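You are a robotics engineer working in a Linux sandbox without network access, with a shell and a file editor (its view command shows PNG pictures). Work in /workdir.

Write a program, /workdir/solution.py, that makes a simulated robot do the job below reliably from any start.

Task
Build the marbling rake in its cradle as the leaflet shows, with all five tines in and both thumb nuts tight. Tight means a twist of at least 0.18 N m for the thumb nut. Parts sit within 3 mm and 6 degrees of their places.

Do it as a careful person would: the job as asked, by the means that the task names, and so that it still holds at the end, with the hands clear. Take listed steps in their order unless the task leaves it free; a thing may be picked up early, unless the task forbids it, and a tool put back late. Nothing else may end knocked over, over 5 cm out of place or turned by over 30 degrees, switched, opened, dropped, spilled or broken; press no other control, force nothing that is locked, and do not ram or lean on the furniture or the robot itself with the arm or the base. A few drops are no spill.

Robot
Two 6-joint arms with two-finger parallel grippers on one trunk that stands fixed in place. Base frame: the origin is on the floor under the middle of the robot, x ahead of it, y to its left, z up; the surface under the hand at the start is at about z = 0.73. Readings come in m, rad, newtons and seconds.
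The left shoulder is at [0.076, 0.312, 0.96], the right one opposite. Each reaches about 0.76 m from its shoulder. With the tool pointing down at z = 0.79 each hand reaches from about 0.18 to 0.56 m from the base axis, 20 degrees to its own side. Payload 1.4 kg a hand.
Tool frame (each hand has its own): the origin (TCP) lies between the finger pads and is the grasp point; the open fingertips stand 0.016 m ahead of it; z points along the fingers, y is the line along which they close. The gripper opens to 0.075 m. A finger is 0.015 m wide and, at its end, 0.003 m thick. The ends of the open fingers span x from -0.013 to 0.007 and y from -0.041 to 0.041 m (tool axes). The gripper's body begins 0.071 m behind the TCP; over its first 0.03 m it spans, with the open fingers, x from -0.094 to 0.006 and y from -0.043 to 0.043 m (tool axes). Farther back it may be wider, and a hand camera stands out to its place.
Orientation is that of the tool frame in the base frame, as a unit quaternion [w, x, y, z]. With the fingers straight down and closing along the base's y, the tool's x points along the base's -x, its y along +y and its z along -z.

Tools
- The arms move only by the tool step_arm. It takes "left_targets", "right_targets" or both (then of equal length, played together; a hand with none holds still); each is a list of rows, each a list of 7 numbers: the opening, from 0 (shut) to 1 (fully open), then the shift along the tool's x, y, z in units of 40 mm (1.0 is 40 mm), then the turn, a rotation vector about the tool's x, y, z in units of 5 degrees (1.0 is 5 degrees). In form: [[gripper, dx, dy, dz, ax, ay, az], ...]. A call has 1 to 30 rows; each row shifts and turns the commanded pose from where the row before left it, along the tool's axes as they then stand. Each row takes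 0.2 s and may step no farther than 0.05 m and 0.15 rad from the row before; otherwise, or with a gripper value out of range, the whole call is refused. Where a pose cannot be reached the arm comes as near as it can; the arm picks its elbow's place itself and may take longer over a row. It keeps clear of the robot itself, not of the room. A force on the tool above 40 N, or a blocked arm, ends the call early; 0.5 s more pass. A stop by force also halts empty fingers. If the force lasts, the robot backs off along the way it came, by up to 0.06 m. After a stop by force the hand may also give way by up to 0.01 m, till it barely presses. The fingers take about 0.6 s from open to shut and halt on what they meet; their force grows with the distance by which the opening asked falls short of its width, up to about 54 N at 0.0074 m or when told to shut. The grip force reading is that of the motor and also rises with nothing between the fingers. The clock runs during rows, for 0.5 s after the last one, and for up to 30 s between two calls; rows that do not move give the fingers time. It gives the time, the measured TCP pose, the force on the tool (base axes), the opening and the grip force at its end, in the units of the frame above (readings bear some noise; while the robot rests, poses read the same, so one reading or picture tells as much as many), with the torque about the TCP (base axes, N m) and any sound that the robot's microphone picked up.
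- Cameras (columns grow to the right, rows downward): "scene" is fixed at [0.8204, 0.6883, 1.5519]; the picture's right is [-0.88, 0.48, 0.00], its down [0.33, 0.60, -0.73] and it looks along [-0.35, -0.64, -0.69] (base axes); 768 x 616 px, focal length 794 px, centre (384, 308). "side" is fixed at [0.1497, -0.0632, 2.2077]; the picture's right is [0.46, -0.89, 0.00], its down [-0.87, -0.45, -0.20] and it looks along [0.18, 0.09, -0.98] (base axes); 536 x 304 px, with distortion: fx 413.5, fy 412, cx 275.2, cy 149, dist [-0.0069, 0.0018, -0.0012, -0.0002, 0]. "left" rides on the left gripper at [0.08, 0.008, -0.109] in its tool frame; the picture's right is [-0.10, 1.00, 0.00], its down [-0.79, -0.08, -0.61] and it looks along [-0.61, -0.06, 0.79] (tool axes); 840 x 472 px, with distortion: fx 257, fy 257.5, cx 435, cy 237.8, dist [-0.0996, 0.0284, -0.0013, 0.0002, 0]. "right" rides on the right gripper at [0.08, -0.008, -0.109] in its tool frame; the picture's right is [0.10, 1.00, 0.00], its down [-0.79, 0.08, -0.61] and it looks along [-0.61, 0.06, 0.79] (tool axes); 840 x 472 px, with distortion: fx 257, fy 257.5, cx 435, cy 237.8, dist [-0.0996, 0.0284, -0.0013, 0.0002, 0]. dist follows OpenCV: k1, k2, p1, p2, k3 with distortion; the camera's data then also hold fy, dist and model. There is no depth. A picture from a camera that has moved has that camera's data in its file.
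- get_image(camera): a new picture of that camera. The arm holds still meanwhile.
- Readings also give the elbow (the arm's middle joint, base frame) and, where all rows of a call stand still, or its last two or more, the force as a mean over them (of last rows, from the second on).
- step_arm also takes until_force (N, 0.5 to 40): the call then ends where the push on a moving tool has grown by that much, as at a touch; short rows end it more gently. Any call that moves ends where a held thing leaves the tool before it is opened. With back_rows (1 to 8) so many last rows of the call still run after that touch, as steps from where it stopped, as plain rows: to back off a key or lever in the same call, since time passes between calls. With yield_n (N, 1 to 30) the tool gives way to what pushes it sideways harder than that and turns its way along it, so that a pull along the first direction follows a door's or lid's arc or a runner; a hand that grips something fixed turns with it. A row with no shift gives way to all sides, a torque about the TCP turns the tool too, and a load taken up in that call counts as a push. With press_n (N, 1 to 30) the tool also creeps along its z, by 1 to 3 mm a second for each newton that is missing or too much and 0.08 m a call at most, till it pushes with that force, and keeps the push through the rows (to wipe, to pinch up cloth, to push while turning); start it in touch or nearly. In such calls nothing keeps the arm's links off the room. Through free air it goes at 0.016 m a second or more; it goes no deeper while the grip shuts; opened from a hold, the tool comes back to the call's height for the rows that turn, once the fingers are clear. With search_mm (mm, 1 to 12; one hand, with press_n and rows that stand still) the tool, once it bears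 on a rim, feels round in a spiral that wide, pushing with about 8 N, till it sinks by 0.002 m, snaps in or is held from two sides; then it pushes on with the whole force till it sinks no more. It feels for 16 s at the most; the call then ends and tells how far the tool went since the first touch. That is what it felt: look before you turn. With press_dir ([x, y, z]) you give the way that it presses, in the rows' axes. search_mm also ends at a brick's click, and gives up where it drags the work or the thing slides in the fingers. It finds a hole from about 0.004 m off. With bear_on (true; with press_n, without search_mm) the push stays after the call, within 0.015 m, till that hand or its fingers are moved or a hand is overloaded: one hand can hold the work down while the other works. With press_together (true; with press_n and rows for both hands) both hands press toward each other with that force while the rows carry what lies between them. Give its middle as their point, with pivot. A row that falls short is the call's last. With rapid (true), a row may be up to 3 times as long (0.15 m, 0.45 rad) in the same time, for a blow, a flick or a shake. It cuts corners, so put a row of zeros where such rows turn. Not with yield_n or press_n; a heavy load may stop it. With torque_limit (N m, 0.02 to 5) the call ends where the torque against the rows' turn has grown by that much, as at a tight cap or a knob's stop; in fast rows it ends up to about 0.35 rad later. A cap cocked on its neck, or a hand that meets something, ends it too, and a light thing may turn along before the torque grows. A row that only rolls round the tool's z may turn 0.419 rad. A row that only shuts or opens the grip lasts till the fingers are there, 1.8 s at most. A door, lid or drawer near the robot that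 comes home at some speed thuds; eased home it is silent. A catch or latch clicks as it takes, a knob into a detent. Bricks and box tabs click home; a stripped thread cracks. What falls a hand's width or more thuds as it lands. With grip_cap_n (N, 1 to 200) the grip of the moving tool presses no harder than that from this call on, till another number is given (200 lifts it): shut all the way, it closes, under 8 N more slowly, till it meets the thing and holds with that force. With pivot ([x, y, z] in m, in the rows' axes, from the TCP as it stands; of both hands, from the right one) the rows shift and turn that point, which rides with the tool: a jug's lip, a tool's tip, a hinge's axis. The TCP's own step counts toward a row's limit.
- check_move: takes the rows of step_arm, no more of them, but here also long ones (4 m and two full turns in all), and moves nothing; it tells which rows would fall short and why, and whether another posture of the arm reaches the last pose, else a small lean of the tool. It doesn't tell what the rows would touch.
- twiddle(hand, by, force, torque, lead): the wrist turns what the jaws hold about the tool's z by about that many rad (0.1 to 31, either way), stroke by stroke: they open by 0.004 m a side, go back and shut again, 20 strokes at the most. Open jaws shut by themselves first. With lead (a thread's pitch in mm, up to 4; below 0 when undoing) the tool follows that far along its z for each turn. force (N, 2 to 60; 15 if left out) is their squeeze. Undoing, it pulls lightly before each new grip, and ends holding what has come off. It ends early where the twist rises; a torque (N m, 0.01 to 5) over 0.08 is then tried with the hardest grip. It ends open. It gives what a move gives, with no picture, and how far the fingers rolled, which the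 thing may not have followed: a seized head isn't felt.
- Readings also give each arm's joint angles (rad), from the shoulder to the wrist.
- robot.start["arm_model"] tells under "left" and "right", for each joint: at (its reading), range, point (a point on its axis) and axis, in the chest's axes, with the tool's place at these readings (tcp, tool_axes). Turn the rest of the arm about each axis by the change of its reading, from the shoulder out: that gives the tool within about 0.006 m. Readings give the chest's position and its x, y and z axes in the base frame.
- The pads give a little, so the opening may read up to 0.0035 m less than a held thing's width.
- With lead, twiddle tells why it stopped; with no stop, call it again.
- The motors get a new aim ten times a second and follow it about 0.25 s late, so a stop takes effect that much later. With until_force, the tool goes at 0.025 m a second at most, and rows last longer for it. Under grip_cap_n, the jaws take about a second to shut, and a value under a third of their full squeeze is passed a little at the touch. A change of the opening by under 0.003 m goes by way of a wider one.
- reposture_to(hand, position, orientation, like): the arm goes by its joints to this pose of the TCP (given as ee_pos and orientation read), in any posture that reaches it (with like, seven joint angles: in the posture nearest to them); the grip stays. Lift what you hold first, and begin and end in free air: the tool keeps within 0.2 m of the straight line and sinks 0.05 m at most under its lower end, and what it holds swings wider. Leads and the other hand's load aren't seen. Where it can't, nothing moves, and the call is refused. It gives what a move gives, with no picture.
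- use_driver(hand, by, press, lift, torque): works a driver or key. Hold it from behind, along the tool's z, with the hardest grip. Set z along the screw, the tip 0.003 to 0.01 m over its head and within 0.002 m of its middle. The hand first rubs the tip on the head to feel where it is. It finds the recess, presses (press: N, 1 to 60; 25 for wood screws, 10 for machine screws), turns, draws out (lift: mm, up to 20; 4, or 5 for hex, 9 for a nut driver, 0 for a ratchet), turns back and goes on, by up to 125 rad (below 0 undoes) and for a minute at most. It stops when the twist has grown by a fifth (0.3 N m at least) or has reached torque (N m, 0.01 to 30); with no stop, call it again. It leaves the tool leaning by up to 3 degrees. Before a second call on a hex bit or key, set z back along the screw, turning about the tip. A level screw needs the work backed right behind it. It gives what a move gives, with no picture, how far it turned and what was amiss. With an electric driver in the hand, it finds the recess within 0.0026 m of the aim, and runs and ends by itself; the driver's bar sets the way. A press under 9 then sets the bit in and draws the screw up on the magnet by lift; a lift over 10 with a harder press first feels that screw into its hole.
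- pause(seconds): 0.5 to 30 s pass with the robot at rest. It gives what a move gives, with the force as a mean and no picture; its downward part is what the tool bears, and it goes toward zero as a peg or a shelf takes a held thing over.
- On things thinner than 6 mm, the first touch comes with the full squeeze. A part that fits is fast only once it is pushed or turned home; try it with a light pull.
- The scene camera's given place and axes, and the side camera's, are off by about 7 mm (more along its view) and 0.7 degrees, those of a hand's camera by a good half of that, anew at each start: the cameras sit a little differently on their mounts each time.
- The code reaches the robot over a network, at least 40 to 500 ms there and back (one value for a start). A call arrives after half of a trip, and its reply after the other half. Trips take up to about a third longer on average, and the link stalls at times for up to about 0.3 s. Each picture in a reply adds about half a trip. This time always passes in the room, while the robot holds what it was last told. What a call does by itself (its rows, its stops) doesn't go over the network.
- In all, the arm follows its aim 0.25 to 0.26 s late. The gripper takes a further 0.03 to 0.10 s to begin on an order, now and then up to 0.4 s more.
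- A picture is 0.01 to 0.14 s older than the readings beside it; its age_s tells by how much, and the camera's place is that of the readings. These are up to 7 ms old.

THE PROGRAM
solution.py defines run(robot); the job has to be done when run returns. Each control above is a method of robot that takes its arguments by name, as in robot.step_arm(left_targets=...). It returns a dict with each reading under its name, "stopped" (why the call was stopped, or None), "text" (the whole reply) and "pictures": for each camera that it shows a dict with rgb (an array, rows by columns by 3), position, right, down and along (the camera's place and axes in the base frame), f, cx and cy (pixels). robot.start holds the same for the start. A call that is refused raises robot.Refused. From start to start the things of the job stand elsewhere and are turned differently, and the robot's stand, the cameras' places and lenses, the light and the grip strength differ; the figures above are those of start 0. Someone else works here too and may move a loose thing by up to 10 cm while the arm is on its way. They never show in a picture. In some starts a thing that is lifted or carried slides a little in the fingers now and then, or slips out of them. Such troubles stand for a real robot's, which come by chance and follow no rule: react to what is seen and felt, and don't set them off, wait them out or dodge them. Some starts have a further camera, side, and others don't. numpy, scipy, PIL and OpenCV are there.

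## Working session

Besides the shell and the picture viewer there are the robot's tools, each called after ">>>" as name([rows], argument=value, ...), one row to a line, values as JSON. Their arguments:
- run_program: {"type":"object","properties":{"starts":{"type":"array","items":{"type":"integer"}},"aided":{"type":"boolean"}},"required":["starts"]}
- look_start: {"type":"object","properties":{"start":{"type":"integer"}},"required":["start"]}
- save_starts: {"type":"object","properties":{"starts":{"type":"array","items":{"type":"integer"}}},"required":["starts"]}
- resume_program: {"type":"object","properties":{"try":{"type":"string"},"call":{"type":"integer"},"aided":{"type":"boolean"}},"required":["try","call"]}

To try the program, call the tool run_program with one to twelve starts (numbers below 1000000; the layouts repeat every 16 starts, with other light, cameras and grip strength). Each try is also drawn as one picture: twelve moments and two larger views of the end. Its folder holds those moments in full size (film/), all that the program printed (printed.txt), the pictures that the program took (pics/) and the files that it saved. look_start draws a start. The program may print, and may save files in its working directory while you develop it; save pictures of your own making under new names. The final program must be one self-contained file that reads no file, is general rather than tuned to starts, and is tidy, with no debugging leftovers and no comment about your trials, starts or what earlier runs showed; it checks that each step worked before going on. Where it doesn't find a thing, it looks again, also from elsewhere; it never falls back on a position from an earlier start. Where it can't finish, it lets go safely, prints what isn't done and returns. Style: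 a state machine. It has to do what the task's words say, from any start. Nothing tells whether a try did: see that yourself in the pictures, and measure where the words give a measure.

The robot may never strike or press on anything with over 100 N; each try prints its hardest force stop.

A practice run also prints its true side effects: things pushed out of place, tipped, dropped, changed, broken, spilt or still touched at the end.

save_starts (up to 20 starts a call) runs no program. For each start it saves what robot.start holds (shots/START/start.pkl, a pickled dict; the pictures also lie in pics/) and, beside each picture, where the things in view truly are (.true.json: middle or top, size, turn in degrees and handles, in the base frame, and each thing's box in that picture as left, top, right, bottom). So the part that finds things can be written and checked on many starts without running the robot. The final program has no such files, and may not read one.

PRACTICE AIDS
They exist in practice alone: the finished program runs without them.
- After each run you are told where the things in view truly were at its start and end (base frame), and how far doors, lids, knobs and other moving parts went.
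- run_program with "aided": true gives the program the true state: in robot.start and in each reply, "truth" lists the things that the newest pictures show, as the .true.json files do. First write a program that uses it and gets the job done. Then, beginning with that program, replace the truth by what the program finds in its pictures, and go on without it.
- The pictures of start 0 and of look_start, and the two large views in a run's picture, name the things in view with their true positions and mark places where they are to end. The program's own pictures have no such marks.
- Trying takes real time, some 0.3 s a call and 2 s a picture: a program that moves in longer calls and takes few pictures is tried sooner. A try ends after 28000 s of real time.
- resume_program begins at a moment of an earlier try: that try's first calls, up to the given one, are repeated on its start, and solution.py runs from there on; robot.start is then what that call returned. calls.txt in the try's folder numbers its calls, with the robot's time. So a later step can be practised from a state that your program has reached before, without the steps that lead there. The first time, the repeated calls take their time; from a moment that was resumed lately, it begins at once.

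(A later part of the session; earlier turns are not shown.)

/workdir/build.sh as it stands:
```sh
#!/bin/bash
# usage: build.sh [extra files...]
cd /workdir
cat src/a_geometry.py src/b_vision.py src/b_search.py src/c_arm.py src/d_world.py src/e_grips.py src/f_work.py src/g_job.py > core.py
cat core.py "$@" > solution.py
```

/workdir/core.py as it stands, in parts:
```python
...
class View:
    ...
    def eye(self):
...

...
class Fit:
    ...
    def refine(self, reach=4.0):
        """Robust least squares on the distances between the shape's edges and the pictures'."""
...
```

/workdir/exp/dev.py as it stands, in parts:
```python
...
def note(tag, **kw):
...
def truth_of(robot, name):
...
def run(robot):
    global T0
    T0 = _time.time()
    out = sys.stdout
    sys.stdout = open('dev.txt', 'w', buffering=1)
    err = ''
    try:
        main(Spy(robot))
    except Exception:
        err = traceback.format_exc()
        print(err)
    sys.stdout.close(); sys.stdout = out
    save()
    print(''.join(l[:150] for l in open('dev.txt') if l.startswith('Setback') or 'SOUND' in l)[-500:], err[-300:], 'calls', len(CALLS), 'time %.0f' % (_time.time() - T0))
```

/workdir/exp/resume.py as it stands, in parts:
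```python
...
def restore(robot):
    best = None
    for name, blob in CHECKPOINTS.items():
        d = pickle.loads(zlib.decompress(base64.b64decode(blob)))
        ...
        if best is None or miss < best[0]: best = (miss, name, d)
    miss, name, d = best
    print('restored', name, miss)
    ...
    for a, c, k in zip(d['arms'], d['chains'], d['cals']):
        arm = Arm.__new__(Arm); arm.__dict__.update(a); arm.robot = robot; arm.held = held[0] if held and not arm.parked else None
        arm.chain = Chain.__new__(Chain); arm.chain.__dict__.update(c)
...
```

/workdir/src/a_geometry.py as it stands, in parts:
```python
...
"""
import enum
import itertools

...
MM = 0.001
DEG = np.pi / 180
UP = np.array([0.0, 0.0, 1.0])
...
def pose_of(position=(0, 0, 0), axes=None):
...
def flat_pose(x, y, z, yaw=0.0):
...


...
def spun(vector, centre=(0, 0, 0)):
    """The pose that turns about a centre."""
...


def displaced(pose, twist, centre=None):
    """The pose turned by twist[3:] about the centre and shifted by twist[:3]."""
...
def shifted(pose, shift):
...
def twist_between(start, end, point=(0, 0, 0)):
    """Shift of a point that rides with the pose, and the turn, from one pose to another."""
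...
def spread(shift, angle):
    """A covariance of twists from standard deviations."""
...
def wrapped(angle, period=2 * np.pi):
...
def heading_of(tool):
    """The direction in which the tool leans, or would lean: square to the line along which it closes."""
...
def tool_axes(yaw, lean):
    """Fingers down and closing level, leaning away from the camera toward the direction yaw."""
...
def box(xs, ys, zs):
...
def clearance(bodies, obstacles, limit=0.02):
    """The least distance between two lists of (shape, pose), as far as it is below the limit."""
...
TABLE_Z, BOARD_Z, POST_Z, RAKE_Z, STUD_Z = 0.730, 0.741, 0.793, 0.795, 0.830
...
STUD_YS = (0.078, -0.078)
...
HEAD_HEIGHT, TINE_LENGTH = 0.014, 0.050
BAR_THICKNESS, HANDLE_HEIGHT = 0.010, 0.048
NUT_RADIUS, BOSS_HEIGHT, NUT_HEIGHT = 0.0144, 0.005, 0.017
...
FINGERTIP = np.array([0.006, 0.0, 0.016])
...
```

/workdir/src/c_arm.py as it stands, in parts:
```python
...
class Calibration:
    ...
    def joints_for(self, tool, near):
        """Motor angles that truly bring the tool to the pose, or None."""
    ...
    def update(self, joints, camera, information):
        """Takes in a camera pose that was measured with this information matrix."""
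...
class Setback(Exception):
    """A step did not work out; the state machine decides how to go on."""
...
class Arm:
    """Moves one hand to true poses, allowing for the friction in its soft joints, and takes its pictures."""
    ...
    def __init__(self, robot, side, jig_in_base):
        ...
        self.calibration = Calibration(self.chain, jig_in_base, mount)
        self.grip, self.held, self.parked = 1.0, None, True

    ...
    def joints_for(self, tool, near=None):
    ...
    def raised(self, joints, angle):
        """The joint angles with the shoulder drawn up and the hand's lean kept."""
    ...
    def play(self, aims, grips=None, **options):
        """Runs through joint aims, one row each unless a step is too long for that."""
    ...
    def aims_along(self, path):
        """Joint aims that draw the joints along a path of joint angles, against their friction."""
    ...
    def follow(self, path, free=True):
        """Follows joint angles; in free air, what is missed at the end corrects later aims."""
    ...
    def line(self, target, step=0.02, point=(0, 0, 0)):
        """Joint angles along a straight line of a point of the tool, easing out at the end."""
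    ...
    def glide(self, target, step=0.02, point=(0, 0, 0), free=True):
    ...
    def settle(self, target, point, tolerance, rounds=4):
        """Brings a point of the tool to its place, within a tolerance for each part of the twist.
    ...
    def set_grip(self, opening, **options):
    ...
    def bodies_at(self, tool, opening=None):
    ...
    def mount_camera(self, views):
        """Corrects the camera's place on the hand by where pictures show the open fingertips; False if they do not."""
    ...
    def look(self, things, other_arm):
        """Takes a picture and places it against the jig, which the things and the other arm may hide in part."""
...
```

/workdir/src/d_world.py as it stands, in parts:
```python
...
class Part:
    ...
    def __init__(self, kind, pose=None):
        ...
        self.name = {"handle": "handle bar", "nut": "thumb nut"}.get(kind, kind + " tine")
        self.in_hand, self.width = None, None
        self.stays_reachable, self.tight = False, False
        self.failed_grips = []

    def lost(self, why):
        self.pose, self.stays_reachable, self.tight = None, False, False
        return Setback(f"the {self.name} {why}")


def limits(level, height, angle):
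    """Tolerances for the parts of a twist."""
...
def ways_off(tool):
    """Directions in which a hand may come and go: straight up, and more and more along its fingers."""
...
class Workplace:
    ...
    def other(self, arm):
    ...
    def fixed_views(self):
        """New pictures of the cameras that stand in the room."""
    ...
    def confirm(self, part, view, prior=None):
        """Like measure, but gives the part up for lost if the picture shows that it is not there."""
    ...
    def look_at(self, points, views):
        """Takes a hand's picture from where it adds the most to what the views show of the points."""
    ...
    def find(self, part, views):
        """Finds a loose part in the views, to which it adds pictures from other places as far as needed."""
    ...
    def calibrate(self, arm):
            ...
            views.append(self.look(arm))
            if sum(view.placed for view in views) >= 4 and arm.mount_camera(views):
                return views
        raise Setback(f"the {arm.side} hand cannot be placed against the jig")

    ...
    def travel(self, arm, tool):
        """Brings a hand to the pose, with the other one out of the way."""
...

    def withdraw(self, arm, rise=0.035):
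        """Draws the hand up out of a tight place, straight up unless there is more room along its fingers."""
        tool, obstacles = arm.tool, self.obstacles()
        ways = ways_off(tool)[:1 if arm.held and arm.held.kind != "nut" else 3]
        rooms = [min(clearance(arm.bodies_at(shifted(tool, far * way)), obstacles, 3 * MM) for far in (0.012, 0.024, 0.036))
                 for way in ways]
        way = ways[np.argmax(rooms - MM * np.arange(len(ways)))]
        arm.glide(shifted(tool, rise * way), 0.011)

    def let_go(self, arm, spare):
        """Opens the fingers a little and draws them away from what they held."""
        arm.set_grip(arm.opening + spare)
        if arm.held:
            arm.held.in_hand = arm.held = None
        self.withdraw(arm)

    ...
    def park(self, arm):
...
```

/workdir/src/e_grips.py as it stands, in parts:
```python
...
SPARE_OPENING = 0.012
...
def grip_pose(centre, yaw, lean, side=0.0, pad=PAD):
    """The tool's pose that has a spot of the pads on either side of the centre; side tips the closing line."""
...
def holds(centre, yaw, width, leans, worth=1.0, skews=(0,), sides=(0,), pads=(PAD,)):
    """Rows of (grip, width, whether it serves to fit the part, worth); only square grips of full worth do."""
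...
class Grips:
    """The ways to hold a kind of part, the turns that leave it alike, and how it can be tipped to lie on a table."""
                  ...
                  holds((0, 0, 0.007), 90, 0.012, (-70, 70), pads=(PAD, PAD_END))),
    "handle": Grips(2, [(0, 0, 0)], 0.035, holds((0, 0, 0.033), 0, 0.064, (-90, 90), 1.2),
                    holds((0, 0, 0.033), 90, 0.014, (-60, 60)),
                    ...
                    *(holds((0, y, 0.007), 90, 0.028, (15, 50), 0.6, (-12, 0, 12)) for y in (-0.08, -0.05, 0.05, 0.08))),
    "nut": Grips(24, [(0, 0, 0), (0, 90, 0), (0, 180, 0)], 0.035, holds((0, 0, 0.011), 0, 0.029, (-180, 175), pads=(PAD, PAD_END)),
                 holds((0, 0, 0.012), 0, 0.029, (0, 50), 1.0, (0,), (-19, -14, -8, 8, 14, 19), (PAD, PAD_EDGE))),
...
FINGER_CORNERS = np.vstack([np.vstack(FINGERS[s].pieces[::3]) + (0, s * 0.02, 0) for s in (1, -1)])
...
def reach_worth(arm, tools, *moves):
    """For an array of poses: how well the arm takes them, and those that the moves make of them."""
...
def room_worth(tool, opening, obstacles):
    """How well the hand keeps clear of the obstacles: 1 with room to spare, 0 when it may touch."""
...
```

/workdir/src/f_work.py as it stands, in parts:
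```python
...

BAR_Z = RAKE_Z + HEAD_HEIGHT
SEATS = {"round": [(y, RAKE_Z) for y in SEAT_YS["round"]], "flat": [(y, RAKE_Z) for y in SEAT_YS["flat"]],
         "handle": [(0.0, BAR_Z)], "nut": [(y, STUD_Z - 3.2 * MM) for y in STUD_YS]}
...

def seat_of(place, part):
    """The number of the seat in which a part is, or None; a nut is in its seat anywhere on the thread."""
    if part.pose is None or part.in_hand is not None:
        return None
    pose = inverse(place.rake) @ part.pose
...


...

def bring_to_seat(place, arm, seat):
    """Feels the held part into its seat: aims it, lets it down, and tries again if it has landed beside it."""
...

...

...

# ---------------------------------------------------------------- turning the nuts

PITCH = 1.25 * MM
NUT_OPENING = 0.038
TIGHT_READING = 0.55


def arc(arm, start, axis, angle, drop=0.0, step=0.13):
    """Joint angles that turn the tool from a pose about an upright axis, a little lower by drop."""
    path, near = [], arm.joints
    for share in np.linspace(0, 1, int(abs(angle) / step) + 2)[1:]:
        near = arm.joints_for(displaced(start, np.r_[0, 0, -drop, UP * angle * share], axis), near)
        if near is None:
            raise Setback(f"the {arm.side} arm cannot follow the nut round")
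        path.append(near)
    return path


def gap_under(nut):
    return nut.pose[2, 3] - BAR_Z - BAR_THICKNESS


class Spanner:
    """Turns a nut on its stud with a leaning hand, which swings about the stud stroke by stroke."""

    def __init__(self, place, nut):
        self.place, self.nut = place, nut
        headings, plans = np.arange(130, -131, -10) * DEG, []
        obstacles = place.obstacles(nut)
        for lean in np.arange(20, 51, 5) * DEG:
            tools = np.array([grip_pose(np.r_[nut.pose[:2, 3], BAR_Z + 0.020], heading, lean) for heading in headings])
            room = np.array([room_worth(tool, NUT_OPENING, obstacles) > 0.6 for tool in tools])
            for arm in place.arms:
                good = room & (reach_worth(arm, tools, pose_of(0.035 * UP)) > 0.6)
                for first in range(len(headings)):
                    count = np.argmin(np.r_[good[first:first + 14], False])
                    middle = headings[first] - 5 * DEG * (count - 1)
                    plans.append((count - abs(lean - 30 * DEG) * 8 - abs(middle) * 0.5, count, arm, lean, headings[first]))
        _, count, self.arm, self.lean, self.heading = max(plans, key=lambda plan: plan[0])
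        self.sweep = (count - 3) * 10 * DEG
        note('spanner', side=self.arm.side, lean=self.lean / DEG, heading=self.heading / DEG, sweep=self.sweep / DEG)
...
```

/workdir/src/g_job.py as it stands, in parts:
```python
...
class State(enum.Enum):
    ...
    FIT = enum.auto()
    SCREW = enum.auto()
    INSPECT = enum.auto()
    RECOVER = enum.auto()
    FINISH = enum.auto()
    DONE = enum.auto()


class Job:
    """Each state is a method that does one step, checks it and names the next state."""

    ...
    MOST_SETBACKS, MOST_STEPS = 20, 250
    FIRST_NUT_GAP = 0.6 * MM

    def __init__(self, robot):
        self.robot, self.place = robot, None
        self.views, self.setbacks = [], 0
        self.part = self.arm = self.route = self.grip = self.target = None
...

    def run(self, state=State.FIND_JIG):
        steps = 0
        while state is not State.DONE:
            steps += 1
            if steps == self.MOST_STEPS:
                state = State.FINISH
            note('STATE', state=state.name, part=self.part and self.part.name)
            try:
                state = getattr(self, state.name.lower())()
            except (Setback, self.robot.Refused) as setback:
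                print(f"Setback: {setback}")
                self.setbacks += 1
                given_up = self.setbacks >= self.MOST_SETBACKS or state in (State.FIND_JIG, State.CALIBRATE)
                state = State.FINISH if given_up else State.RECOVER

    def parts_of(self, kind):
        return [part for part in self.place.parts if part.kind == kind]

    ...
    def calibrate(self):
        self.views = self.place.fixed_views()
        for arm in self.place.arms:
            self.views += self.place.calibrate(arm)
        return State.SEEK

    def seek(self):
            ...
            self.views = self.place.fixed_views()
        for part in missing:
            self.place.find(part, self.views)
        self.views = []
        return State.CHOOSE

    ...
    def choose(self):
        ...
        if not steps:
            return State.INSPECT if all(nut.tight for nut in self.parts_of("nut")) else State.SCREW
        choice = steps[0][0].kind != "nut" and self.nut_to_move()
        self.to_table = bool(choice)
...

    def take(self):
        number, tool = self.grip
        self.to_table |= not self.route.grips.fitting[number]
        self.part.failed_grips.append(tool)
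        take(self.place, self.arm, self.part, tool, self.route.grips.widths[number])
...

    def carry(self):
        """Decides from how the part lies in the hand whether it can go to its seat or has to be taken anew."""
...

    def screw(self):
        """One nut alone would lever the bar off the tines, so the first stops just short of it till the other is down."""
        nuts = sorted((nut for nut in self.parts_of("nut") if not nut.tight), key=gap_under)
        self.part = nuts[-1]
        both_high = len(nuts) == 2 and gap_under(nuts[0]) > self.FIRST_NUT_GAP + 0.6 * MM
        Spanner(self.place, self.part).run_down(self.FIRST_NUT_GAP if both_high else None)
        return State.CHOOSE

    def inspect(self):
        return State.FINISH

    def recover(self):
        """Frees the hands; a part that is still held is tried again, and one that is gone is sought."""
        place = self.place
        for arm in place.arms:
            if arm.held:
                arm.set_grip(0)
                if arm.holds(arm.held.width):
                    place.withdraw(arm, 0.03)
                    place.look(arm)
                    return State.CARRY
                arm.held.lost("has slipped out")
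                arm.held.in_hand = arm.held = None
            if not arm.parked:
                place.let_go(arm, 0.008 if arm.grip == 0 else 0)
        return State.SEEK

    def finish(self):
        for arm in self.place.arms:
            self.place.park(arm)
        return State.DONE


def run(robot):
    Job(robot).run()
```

```bash
cd /workdir && cp -r src src_v2 && python - <<'EOF'
import re
s=open('src/f_work.py').read()
i=s.index("# ---------------------------------------------------------------- turning the nuts")
s=s[:i]+'''# ---------------------------------------------------------------- turning the nuts

PITCH = 1.25 * MM
NUT_OPENING = 0.038
# Torque readings include the joints' friction of up to about 0.15 N m, so they must be well above the 0.18 N m asked for.
TIGHT_READINGS, HOLDING_READING = (0.6, 0.8), 0.33


def arc(arm, start, axis, angle, drop=0.0, step=0.13):
    """Joint angles that turn the tool from a pose about an upright axis, a little lower by drop."""
    path, near = [], arm.joints
    for share in np.linspace(0, 1, int(abs(angle) / step) + 2)[1:]:
        near = arm.joints_for(displaced(start, np.r_[0, 0, -drop, UP * angle * share], axis), near)
        if near is None:
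            raise Setback(f"the {arm.side} arm cannot follow the nut round")
        path.append(near)
    return path


def gap_under(nut):
    return nut.pose[2, 3] - nut.floor


class Spanner:
    """Turns a nut on its stud with a leaning hand, which swings about the stud stroke by stroke."""

    def __init__(self, place, nut):
        self.place, self.nut, self.stud = place, nut, STUD_YS[int(nut.pose[1, 3] < 0)]
        headings, plans = np.arange(130, -131, -10) * DEG, []
        obstacles = place.obstacles(nut)
        for lean in np.arange(20, 51, 5) * DEG:
            tools = np.array([grip_pose(np.array([0, self.stud, BAR_Z + 0.020]), heading, lean) for heading in headings])
            room = np.array([room_worth(tool, NUT_OPENING, obstacles) > 0.6 for tool in tools])
            for arm in place.arms:
                good = room & (reach_worth(arm, tools, pose_of(0.035 * UP)) > 0.6)
                for first in range(len(headings)):
                    count = np.argmin(np.r_[good[first:first + 14], False])
                    middle = headings[first] - 5 * DEG * (count - 1)
                    plans.append((count - abs(lean - 30 * DEG) * 8 - abs(middle) * 0.5, count, arm, lean, headings[first]))
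        _, count, self.arm, self.lean, self.first = max(plans, key=lambda plan: plan[0])
        self.sweep = (count - 3) * 10 * DEG
        self.across = np.clip(0, self.first - self.sweep, self.first)
        note('spanner', side=self.arm.side, lean=round(self.lean / DEG), heading=round(self.first / DEG), sweep=round(self.sweep / DEG))
        if count < 7:
            raise Setback("no hand has room to turn a thumb nut")

    def pose(self, heading, rise=0.0):
        return grip_pose(carry(self.nut.pose, (0, 0, 0.0115 + rise)), heading, self.lean)

    def swing(self, heading):
        """Swings the open hand round the nut."""
        angle, axis = wrapped(heading - heading_of(self.arm.tool)), self.nut.pose[:3, 3]
        self.arm.follow(arc(self.arm, spun(-angle * UP, axis) @ self.pose(heading), axis, angle))

    def gauge(self):
        """Measures the nut's height against the rake head, in a picture taken across it."""
        place, nut = self.place, self.nut
        view, reckoned = place.look(self.arm), nut.pose[2, 3]
        nut.pose = place.rake @ flat_pose(0, self.stud, reckoned)
        fit = place.fit(nut, view, spread((0.05 * MM, 0.05 * MM, MM), 0.002)).refine(3)
        note('gauge', support=round(fit.support, 2), count=fit.count, reckoned=round(gap_under(nut) * 1000, 2), change=round(fit.twist[2] * 1000, 2), rake=twist_between(np.eye(4), place.rake, (0, self.stud, RAKE_Z)))
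        if fit.support > 0.55:
            nut.pose = shifted(nut.pose, fit.twist[2] * (0.6 if abs(fit.twist[2]) < 0.3 * MM else 1) * UP)
        else:
            place.confirm(nut, view, spread((0.5 * MM, 0.5 * MM, 2 * MM), 0.003))
        if seat_of(place, nut) is None:
            raise nut.lost("is not on its stud")

    def come(self):
        self.arm.set_grip(NUT_OPENING)
        self.place.travel(self.arm, self.pose(self.across, 0.025))
        self.gauge()
        self.arm.settle(self.pose(self.across, 0.025), FINGERTIP, limits(1.8 * MM, 4 * MM, 0.03), 2)
        self.arm.glide(self.pose(self.across), 0.008)
        self.gauge()

    def stroke(self, angle):
        """Grips the nut, turns it by up to the angle (below zero: down) and opens again."""
        arm, nut, axis = self.arm, self.nut, self.nut.pose[:3, 3]
        heading = self.first - max(angle, 0)
        self.swing(heading)
        arm.settle(self.pose(heading), FINGERTIP, limits(1.5 * MM, 1.5 * MM, 0.03), 2)
        arm.set_grip(0)
        if not arm.holds(2 * NUT_RADIUS):
            raise nut.lost("did not come between the fingers")
        start, options = arm.tool, {"torque_limit": 0.25} if angle < 0 else {}
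        path = arc(arm, start, axis, angle, 2 * MM if angle < 0 else 0.5 * MM, 0.07 if gap_under(nut) < MM else 0.13)
        try:
            arm.play(arm.aims_along(path), **options)
        except Interrupted:
            if "torque" not in arm.reply["stopped"]:
                raise
            self.tighten()
        nut.pose = shifted(nut.pose, PITCH * twist_between(start, arm.tool)[5] / (2 * np.pi) * UP)
        note('stroke', turned=round(twist_between(start, arm.tool)[5] / DEG), gap=round(gap_under(nut) * 1000, 2), T=arm.reply[arm.side + '_torque'][2], truth=[(t[0][2], t[1], t[2]) for t in truth_of(self.place.robot, 'thumb nut')])
        arm.set_grip(NUT_OPENING)

    def twists(self, step, span):
        """Turns the gripped nut step by step through the span, and gives the twist against each step."""
        arm, start = self.arm, self.arm.tool
        for angle in np.sign(step) * np.arange(abs(step), span, abs(step)):
            arm.play(arm.aims_along(arc(arm, start, self.nut.pose[:3, 3], angle, MM)[-1:] * 2))
            print('%.0f:%.2f' % (twist_between(start, arm.tool)[5] / DEG, arm.reply[arm.side + '_torque'][2]), end=' ')  # note
            yield -np.sign(step) * arm.reply[arm.side + "_torque"][2]

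    def cinch(self, reading):
        """Turns on till the twist has risen to the reading; False if the hand comes to the end of its swing first."""
        span = wrapped(heading_of(self.arm.tool) - self.first + self.sweep + 15 * DEG)
        return any(twist > reading for twist in self.twists(-3 * DEG, span))

    def tighten(self):
        """Tightens the nut, tries whether it resists being undone, and tightens it again; a nut that only jams does not."""
        for reading in TIGHT_READINGS:
            if not self.cinch(reading):
                return
            resisted = itertools.accumulate(twist > HOLDING_READING for twist in self.twists(1.5 * DEG, 10 * DEG))
            if any(count >= 2 for count in resisted):
                self.nut.tight = self.cinch(TIGHT_READINGS[0])
                return
        self.nut.jammed = self.cinch(TIGHT_READINGS[0])

    def turn_to(self, gap):
        """Turns the nut up or down till this gap is left under it, or till it is tight or jams."""
        nut = self.nut
        self.come()
        way = np.sign(gap - gap_under(nut))
        for count in range(int(14 * 2 * np.pi / self.sweep)):
            angle = min(self.sweep, way * (gap - gap_under(nut)) / PITCH * 2 * np.pi)
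            if angle < 0.15 or nut.tight or nut.jammed:
                break
            self.stroke(way * angle)
            if count % 4 == 3 or count % 2 and 0.6 * MM < gap_under(nut) < 2 * MM:
                self.swing(self.across)
                self.gauge()
        else:
            raise Setback("a thumb nut turns without end")
        self.place.withdraw(self.arm, 0.025)
'''
s=s.replace("BAR_Z = RAKE_Z + HEAD_HEIGHT\n","")
s=s.replace('''def seat_of(place, part):
    """The number of the seat in which a part is, or None; a nut is in its seat anywhere on the thread."""
    if part.pose is None or part.in_hand is not None:
        return None''','''def seat_of(place, part):
    """The number of the seat in which a part is, or None; a nut is in its seat anywhere on the thread."""
    if part.pose is None:
        return None''')
s=s.replace('''def bring_to_seat(''','''def set_aside(place, arm):
    """Puts what the hand holds on a free spot of the table, however it lies in the fingers."""
    part, obstacles, choices = arm.held, place.obstacles(), []
    corners = carry(part.in_hand, np.vstack(part.shape.pieces))
    for spot, yaw, lean in itertools.product(place.spots, range(-90, 91, 30), range(-15, 61, 15)):
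        axes = tool_axes(yaw * DEG, lean * DEG)
        lowest = (corners @ axes[2]).min()
        height = TABLE_Z - min(lowest, (FINGER_CORNERS @ axes[2]).min() - 3 * MM)
        tool = pose_of((*spot, height), axes)
        if reach_worth(arm, tool, pose_of(0.05 * UP)) > 0.5:
            room = clearance(arm.bodies_at(shifted(tool, 0.025 * UP)), obstacles)
            choices.append((room - (height + lowest - TABLE_Z) - 0.003 * abs(yaw * DEG), tool))
    if not choices:
        raise Setback(f"there is no place to put the {part.name} down")
    tool = max(choices, key=lambda choice: choice[0])[1]
    place.travel(arm, shifted(tool, 0.05 * UP))
    with contextlib.suppress(Interrupted):
        arm.play(arm.aims_along(arm.line(tool, 0.005)), until_force=15)
    part.forget()
    place.let_go(arm, 2 * SPARE_OPENING)


def bring_to_seat(''')
open('src/f_work.py','w').write(s)

s=open('src/a_geometry.py').read()
s=s.replace("import enum\n","import contextlib\nimport enum\n")
s=s.replace("BAR_THICKNESS, HANDLE_HEIGHT = 0.010, 0.048","BAR_Z, BAR_THICKNESS, HANDLE_HEIGHT = RAKE_Z + HEAD_HEIGHT, 0.010, 0.048")
open('src/a_geometry.py','w').write(s)

s=open('src/d_world.py').read()
s=s.replace('''        self.in_hand, self.width = None, None
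        self.stays_reachable, self.tight = False, False
        self.failed_grips = []

    def lost(self, why):
        self.pose, self.stays_reachable, self.tight = None, False, False
        return Setback(f"the {self.name} {why}")
''','''        self.in_hand = self.width = None
        self.stays_reachable = self.tight = self.jammed = False
        self.floor = BAR_Z + BAR_THICKNESS
        self.failed_grips = []

    def forget(self):
        self.pose = None
        self.stays_reachable = self.tight = self.jammed = False

    def lost(self, why):
        self.forget()
        return Setback(f"the {self.name} {why}")
''')
old=s[s.index("    def withdraw("):s.index("    def let_go(")]
s=s.replace(old,'''    def withdraw(self, arm, rise=0.035):
        """Draws the hand up out of a tight place, straight up unless there is more room along its fingers."""
        tool, obstacles = arm.tool, self.obstacles()
        ways = ways_off(tool)[:1 if arm.held and arm.held.kind != "nut" else 3]
        rooms = [min(clearance(arm.bodies_at(shifted(tool, far * way)), obstacles, 3 * MM) for far in (0.012, 0.024, 0.036))
                 for way in ways]
        for share, number in itertools.product((1, 0.6), np.argsort(MM * np.arange(len(ways)) - rooms)):
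            target = shifted(tool, share * rise * ways[number])
            if arm.joints_for(target) is not None:
                arm.glide(target, 0.011)
                return
        arm.swing([arm.raised(arm.joints, rise / 0.4)])

''')
open('src/d_world.py','w').write(s)

s=open('src/e_grips.py').read()
old=s[s.index('    "handle": Grips('):s.index('    "nut": Grips(')]
s=s.replace(old,'''    "handle": Grips(2, [(0, 0, 0)], 0.035, holds((0, 0, 0.027), 0, 0.064, (-90, 90), 1.4),
                    holds((0, 0, 0.033), 0, 0.064, (-90, 90)),
                    holds((0, 0, 0.029), 90, 0.014, (-60, 60), 1.1),
                    holds((0, 0, 0.028), 0, 0.064, (25, 60), 0.9, (-10, 0, 10), (-10, 0, 10)),
                    holds((0, 0, 0.035), 0, 0.064, (25, 60), 0.4, (-10, 0, 10), (-10, 0, 10)),
                    *(holds((0, y, 0.038), 90, 0.014, (30, 65), 0.9, (-25, -12, 0, 12, 25), (-10, 0, 10)) for y in (-0.02, 0.02)),
                    *(holds((0, y, 0.007), 90, 0.028, (15, 50), 0.6, (-12, 0, 12)) for y in (-0.08, -0.05, 0.05, 0.08))),
''')
open('src/e_grips.py','w').write(s)

s=open('src/g_job.py').read()
s=s.replace("    SCREW = enum.auto()\n","    SCREW = enum.auto()\n    SLACKEN = enum.auto()\n")
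s=s.replace("    FIRST_NUT_GAP = 0.6 * MM\n","    WAITING_GAP, NUT_LEAD = 0.4 * MM, 0.12 * MM\n")
old=s[s.index("    def run(self"):s.index("    def parts_of(")]
s=s.replace(old,'''    def run(self, state=State.FIND_JIG):
        for _ in range(self.MOST_STEPS):
            note('STATE', state=state.name, part=self.part and self.part.name)
            try:
                state = getattr(self, state.name.lower())()
            except (Setback, self.robot.Refused) as setback:
                print(f"Setback: {setback}")
                self.setbacks += 1
                state = State.FINISH if self.setbacks >= self.MOST_SETBACKS else State.RECOVER
            if state is State.FINISH:
                break
        self.finish()

''')
s=s.replace("    FINISH = enum.auto()\n    DONE = enum.auto()\n","    FINISH = enum.auto()\n")
s=s.replace('''        self.views = self.place.fixed_views()
        for arm in self.place.arms:
            self.views += self.place.calibrate(arm)
        return State.SEEK''','''        self.views = self.views or self.place.fixed_views()
        for arm in self.place.arms:
            if not arm.calibrated:
                self.views += self.place.calibrate(arm)
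        return State.SEEK''')
s=s.replace('''        for part in missing:
            self.place.find(part, self.views)
        self.views = []
        return''','''        views, self.views = self.views, []
        for part in missing:
            self.place.find(part, views)
        return''')
s=s.replace('''            return State.INSPECT if all(nut.tight for nut in self.parts_of("nut")) else State.SCREW
''','''            return State.SCREW
''')
s=s[:s.index("    def screw(self)")]+'''    def screw(self):
        """Lets the nuts down by turns: one that ran far ahead would lever the bar up and jam the other."""
        self.part, other = sorted(self.parts_of("nut"), key=lambda nut: (nut.tight or nut.jammed, -gap_under(nut)))
        if self.part.tight or self.part.jammed:
            return State.INSPECT if self.part.tight and other.tight else State.SLACKEN
        if other.tight or other.jammed:
            gap = -np.inf
        elif gap_under(other) > 2 * self.WAITING_GAP:
            gap = self.WAITING_GAP
        else:
            gap = min(gap_under(other), self.WAITING_GAP) - self.NUT_LEAD
        Spanner(self.place, self.part).turn_to(gap)
        return State.SCREW

    def slacken(self):
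        """Backs both nuts off the bar, so that the one that jammed can go first."""
        for nut in sorted(self.parts_of("nut"), key=lambda nut: nut.jammed):
            depth, gap = (0.22 * MM, 0.55 * MM) if nut.tight else (0.1 * MM, 0.9 * MM)
            nut.floor, nut.tight, nut.jammed = min(nut.pose[2, 3] + depth, nut.floor + 0.5 * MM), False, False
            Spanner(self.place, nut).turn_to(gap_under(nut) + depth + gap)
        raise Setback("a thumb nut jammed without getting tight")

    def inspect(self):
        """Looks at the finished rake from two places, and checks every part in it."""
        place, views = self.place, []
        points = box((-0.018,), np.linspace(-0.09, 0.09, 7), (RAKE_Z + 0.007, BAR_Z + 0.02))
        for _ in range(2):
            view = place.look_at(points, views)
            if view and view.placed:
                views.append(view)
                for part in place.parts[::-1]:
                    place.confirm(part, view, spread(0.7 * MM, 0.005))
        for nut in self.parts_of("nut"):
            if nut.pose[2, 3] > BAR_Z + BAR_THICKNESS + 2 * MM:
                nut.tight, nut.jammed = False, True
        return State.CHOOSE if self.faults() else State.FINISH

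    def recover(self):
        """Frees the hands; a part that is still held is tried again or put aside, and one that is gone is sought."""
        place = self.place
        if place is None:
            return State.FIND_JIG
        for arm in place.arms:
            part = arm.held
            if part:
                arm.set_grip(0)
                if arm.opening < MM:
                    part.forget()
                elif seat_of(place, part) is None:
                    place.withdraw(arm)
                    place.look(arm)
                    self.retries += 1
                    if arm.holds(part.width) and self.retries < 3:
                        return State.CARRY
                    set_aside(place, arm)
                    continue
            if not arm.parked:
                place.let_go(arm, 0.008 if arm.grip == 0 else 0)
        return State.SEEK if all(arm.calibrated for arm in place.arms) else State.CALIBRATE

    def faults(self):
        """What is not done."""
        if self.place is None:
            return ["nothing is built"]
        return ([f"a {part.name} is not in its place" for part in self.place.parts if seat_of(self.place, part) is None]
                + ["a thumb nut is not tight" for nut in self.parts_of("nut") if not nut.tight])

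    def finish(self):
        """Lets go safely, takes the hands away and tells what is not done."""
        for arm in self.place.arms if self.place else ():
            try:
                if arm.held and seat_of(self.place, arm.held) is None:
                    self.place.withdraw(arm)
                    set_aside(self.place, arm)
                elif arm.grip == 0:
                    self.place.let_go(arm, 0.008)
                self.place.park(arm)
            except (Setback, self.robot.Refused) as setback:
                print(f"The {arm.side} hand is not clear: {setback}")
        print("Not done: " + "; ".join(self.faults()) if self.faults() else "The rake is built and both thumb nuts are tight.")


def run(robot):
    Job(robot).run()
'''
s=s.replace("self.views, self.setbacks = [], 0","self.views, self.setbacks, self.retries = [], 0, 0")
s=s.replace('''        number, tool = self.grip
''','''        number, tool = self.grip
        self.retries = 0
''')
open('src/g_job.py','w').write(s)

s=open('src/c_arm.py').read()
s=s.replace("self.grip, self.held, self.parked = 1.0, None, True","self.grip, self.held, self.parked, self.calibrated = 1.0, None, True, False")
open('src/c_arm.py','w').write(s)
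s=open('src/d_world.py').read()
s=s.replace('''            if sum(view.placed for view in views) >= 4 and arm.mount_camera(views):
                return views''','''            arm.calibrated = sum(view.placed for view in views) >= 4 and arm.mount_camera(views)
            if arm.calibrated:
                return views''')
open('src/d_world.py','w').write(s)
s=open('exp/resume.py').read()
s=s.replace("arm = Arm.__new__(Arm); arm.__dict__.update(a);","arm = Arm.__new__(Arm); arm.calibrated = True; arm.__dict__.update(a);")
open('exp/resume.py','w').write(s)
s=open('exp/dev.py').read()
s=s.replace("if l.startswith('Setback') or 'SOUND' in l","if l.startswith(('Setback', 'Not done', 'The ')) or 'SOUND' in l")
open('exp/dev.py','w').write(s)
EOF
grep -n "seat_of" src/*.py | cut -c1-170; ./build.sh exp/dev.py; python -c "import solution"; nproc
```

```text
src/f_work.py:17:def seat_of(place, part):
src/f_work.py:224:        if seat_of(place, nut) is None:
src/g_job.py:84:        taken = {kind: [seat_of(self.place, part) for part in self.parts_of(kind)] for kind in self.ORDER}
src/g_job.py:98:            if not nut.stays_reachable and seat_of(place, nut) is None:
src/g_job.py:162:        if seat_of(place, part) is None:
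src/g_job.py:214:                elif seat_of(place, part) is None:
src/g_job.py:230:        return ([f"a {part.name} is not in its place" for part in self.place.parts if seat_of(self.place, part) is None]
src/g_job.py:237:                if arm.held and seat_of(self.place, arm.held) is None:
2
```

```bash
cd /workdir && ls && wc -l src/* && cat build.sh && cat exp/dev.py
```

```text
an1.py
an2.py
an3.py
an3.txt
an4.py
an5.py
an6.py
an7.py
an8.py
build.sh
core.py
crop.py
dump.py
embed.py
exp
feas.py
kin.py
lv.py
mont.py
old
pics
plot.py
runs
shapefit.py
shots
show.py
solution.py
src
src_v1
src_v2
start0
t1.py
t10.py
t11.py
t12.py
t13.py
t14.py
t15.py
t16.py
t17.py
t18.py
t19.py
t2.py
t20.py
t3.py
t4.py
t5.py
t6.py
t7.py
t8.py
t9.py
v
views.pkl
views5.pkl
vis0.py
zoom.py
   295 src/a_geometry.py
   144 src/b_search.py
   264 src/b_vision.py
   373 src/c_arm.py
   273 src/d_world.py
   145 src/e_grips.py
   295 src/f_work.py
   249 src/g_job.py
  2038 total
#!/bin/bash
# usage: build.sh [extra files...]
cd /workdir
cat src/a_geometry.py src/b_vision.py src/b_search.py src/c_arm.py src/d_world.py src/e_grips.py src/f_work.py src/g_job.py > core.py
cat core.py "$@" > solution.py

# ---- dev only
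import pickle, traceback, sys, time as _time
np.set_printoptions(suppress=True, linewidth=250, precision=2)
LOG = {'views': [], 'states': []}
CALLS = []
def keep(tag, view, arm=None, **more):
    ok, enc = cv2.imencode('.png', view.rgb[..., ::-1])
    d = dict(tag=tag, png=enc.tobytes(), pose=view.pose.copy(), focal=view.focal, centre=view.centre, lens=view.lens, doubt=view.doubt,
             support=getattr(view, 'support', 0), placed=view.placed, call=len(CALLS), **more)
    if arm is not None:
        d.update(side=arm.side, tool=arm.tool, opening=arm.opening, joints=arm.joints.copy(), aim=arm.aim.copy(),
                 state=arm.calibration.state.copy(), mount=arm.calibration.mount.copy(),
                 held=None if arm.held is None else (arm.held.kind, arm.held.in_hand.copy()))
    LOG['views'].append(d)
    return len(LOG['views']) - 1
def save():
    pickle.dump(LOG, open('log.pkl', 'wb'))
def mm(x): return np.round(np.asarray(x) * 1000, 1)
def note(tag, **kw):
    if tag == 'STATE':
        snapshot(sys._getframe(1).f_locals['self'], kw['state'])
        print('==', kw['state'], kw['part'], 'c%d' % len(CALLS), 't%.0f' % (_time.time() - T0)); return
    print('  ', tag, *[f'{k}={mm(v)}' if isinstance(v, np.ndarray) else f'{k}={v}' for k, v in kw.items()])
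def truth_of(robot, name):
    return [(t['centre'], t['yaw'], t['tilt']) for t in getattr(robot, 'truth', []) if t['name'] == name]
def snapshot(job, state):
    W = job.place
    if W is None or state not in ('CHOOSE', 'SCREW', 'INSPECT', 'RECOVER', 'SEEK'): return
    import copy
    skip = ('chain', 'calibration', 'held', 'robot', 'first_view', 'reply')
    LOG['states'].append(copy.deepcopy(dict(state=state, calls=len(CALLS), rake=W.rake, base=W.base, cameras=W.fixed_cameras,
        arms=[dict({k: v for k, v in a.__dict__.items() if k not in skip}, reply={k: v for k, v in a.reply.items() if k not in ('pictures', 'truth', 'text')}) for a in W.arms],
        chains=[a.chain.__dict__ for a in W.arms], cals=[{k: v for k, v in a.calibration.__dict__.items() if k != 'chain'} for a in W.arms],
        parts=[{k: v for k, v in p.__dict__.items() if k != 'shape'} for p in W.parts])))
_look = Workplace.look
def _look2(self, arm):
    before = arm.tool
    h = None if arm.held is None else arm.held.in_hand.copy()
    v = _look(self, arm)
    k = keep(sys._getframe(1).f_code.co_name, v, arm, parts=[(p.kind, None if p.pose is None else p.pose.copy()) for p in self.parts])
    v.number = k
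    extra = '' if arm.held is None else 'held %.2f/%d %s %s' % (arm.held.support, arm.held.count, 'SLID' if arm.held.slid else '', mm(twist_between(h, arm.held.in_hand)))
    print(k, arm.side[0], sys._getframe(1).f_code.co_name, 'c%d' % len(CALLS), '%.2f' % v.support, '' if v.placed else 'UNPLACED', mm(twist_between(before, arm.tool, FINGERTIP)[:3]), extra)
    return v
Workplace.look = _look2
_fixed = Workplace.fixed_views
def _fixed2(self):
    vs = _fixed(self)
    for v in vs: keep('fixed', v, parts=[(p.kind, None if p.pose is None else p.pose.copy()) for p in self.parts])
    return vs
Workplace.fixed_views = _fixed2
_measure = Workplace.measure
def _measure2(self, part, view, prior=None):
    before = part.pose.copy()
    r = _measure(self, part, view, prior)
    print('     measure', part.kind, '%.2f/%d' % (part.support, part.count), mm(twist_between(before, part.pose)), 'z', mm(part.pose[2, 3]))
    return r
Workplace.measure = _measure2
class Spy:
    def __init__(self, robot):
        self._r = robot; self.start = robot.start; self.Refused = robot.Refused
    def __getattr__(self, name):
        if name == 'truth': raise AttributeError
        f = getattr(self._r, name)
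        def g(**kw):
            r = f(**kw)
            CALLS.append(name)
            if r.get('stopped'): print('   STOP', name, r['stopped'])
            for key in r:
                if 'sound' in key and r[key]: print('   SOUND', r[key])
            if 'truth' in r and r['truth']: self.truth = r['truth']
            return r
        return g
def main(robot):
    Job(robot).run()
def run(robot):
    global T0
    T0 = _time.time()
    out = sys.stdout
    sys.stdout = open('dev.txt', 'w', buffering=1)
    err = ''
    try:
        main(Spy(robot))
    except Exception:
        err = traceback.format_exc()
        print(err)
    sys.stdout.close(); sys.stdout = out
    save()
    print(''.join(l[:150] for l in open('dev.txt') if l.startswith(('Setback', 'Not done', 'The ')) or 'SOUND' in l)[-500:], err[-300:], 'calls', len(CALLS), 'time %.0f' % (_time.time() - T0))
```

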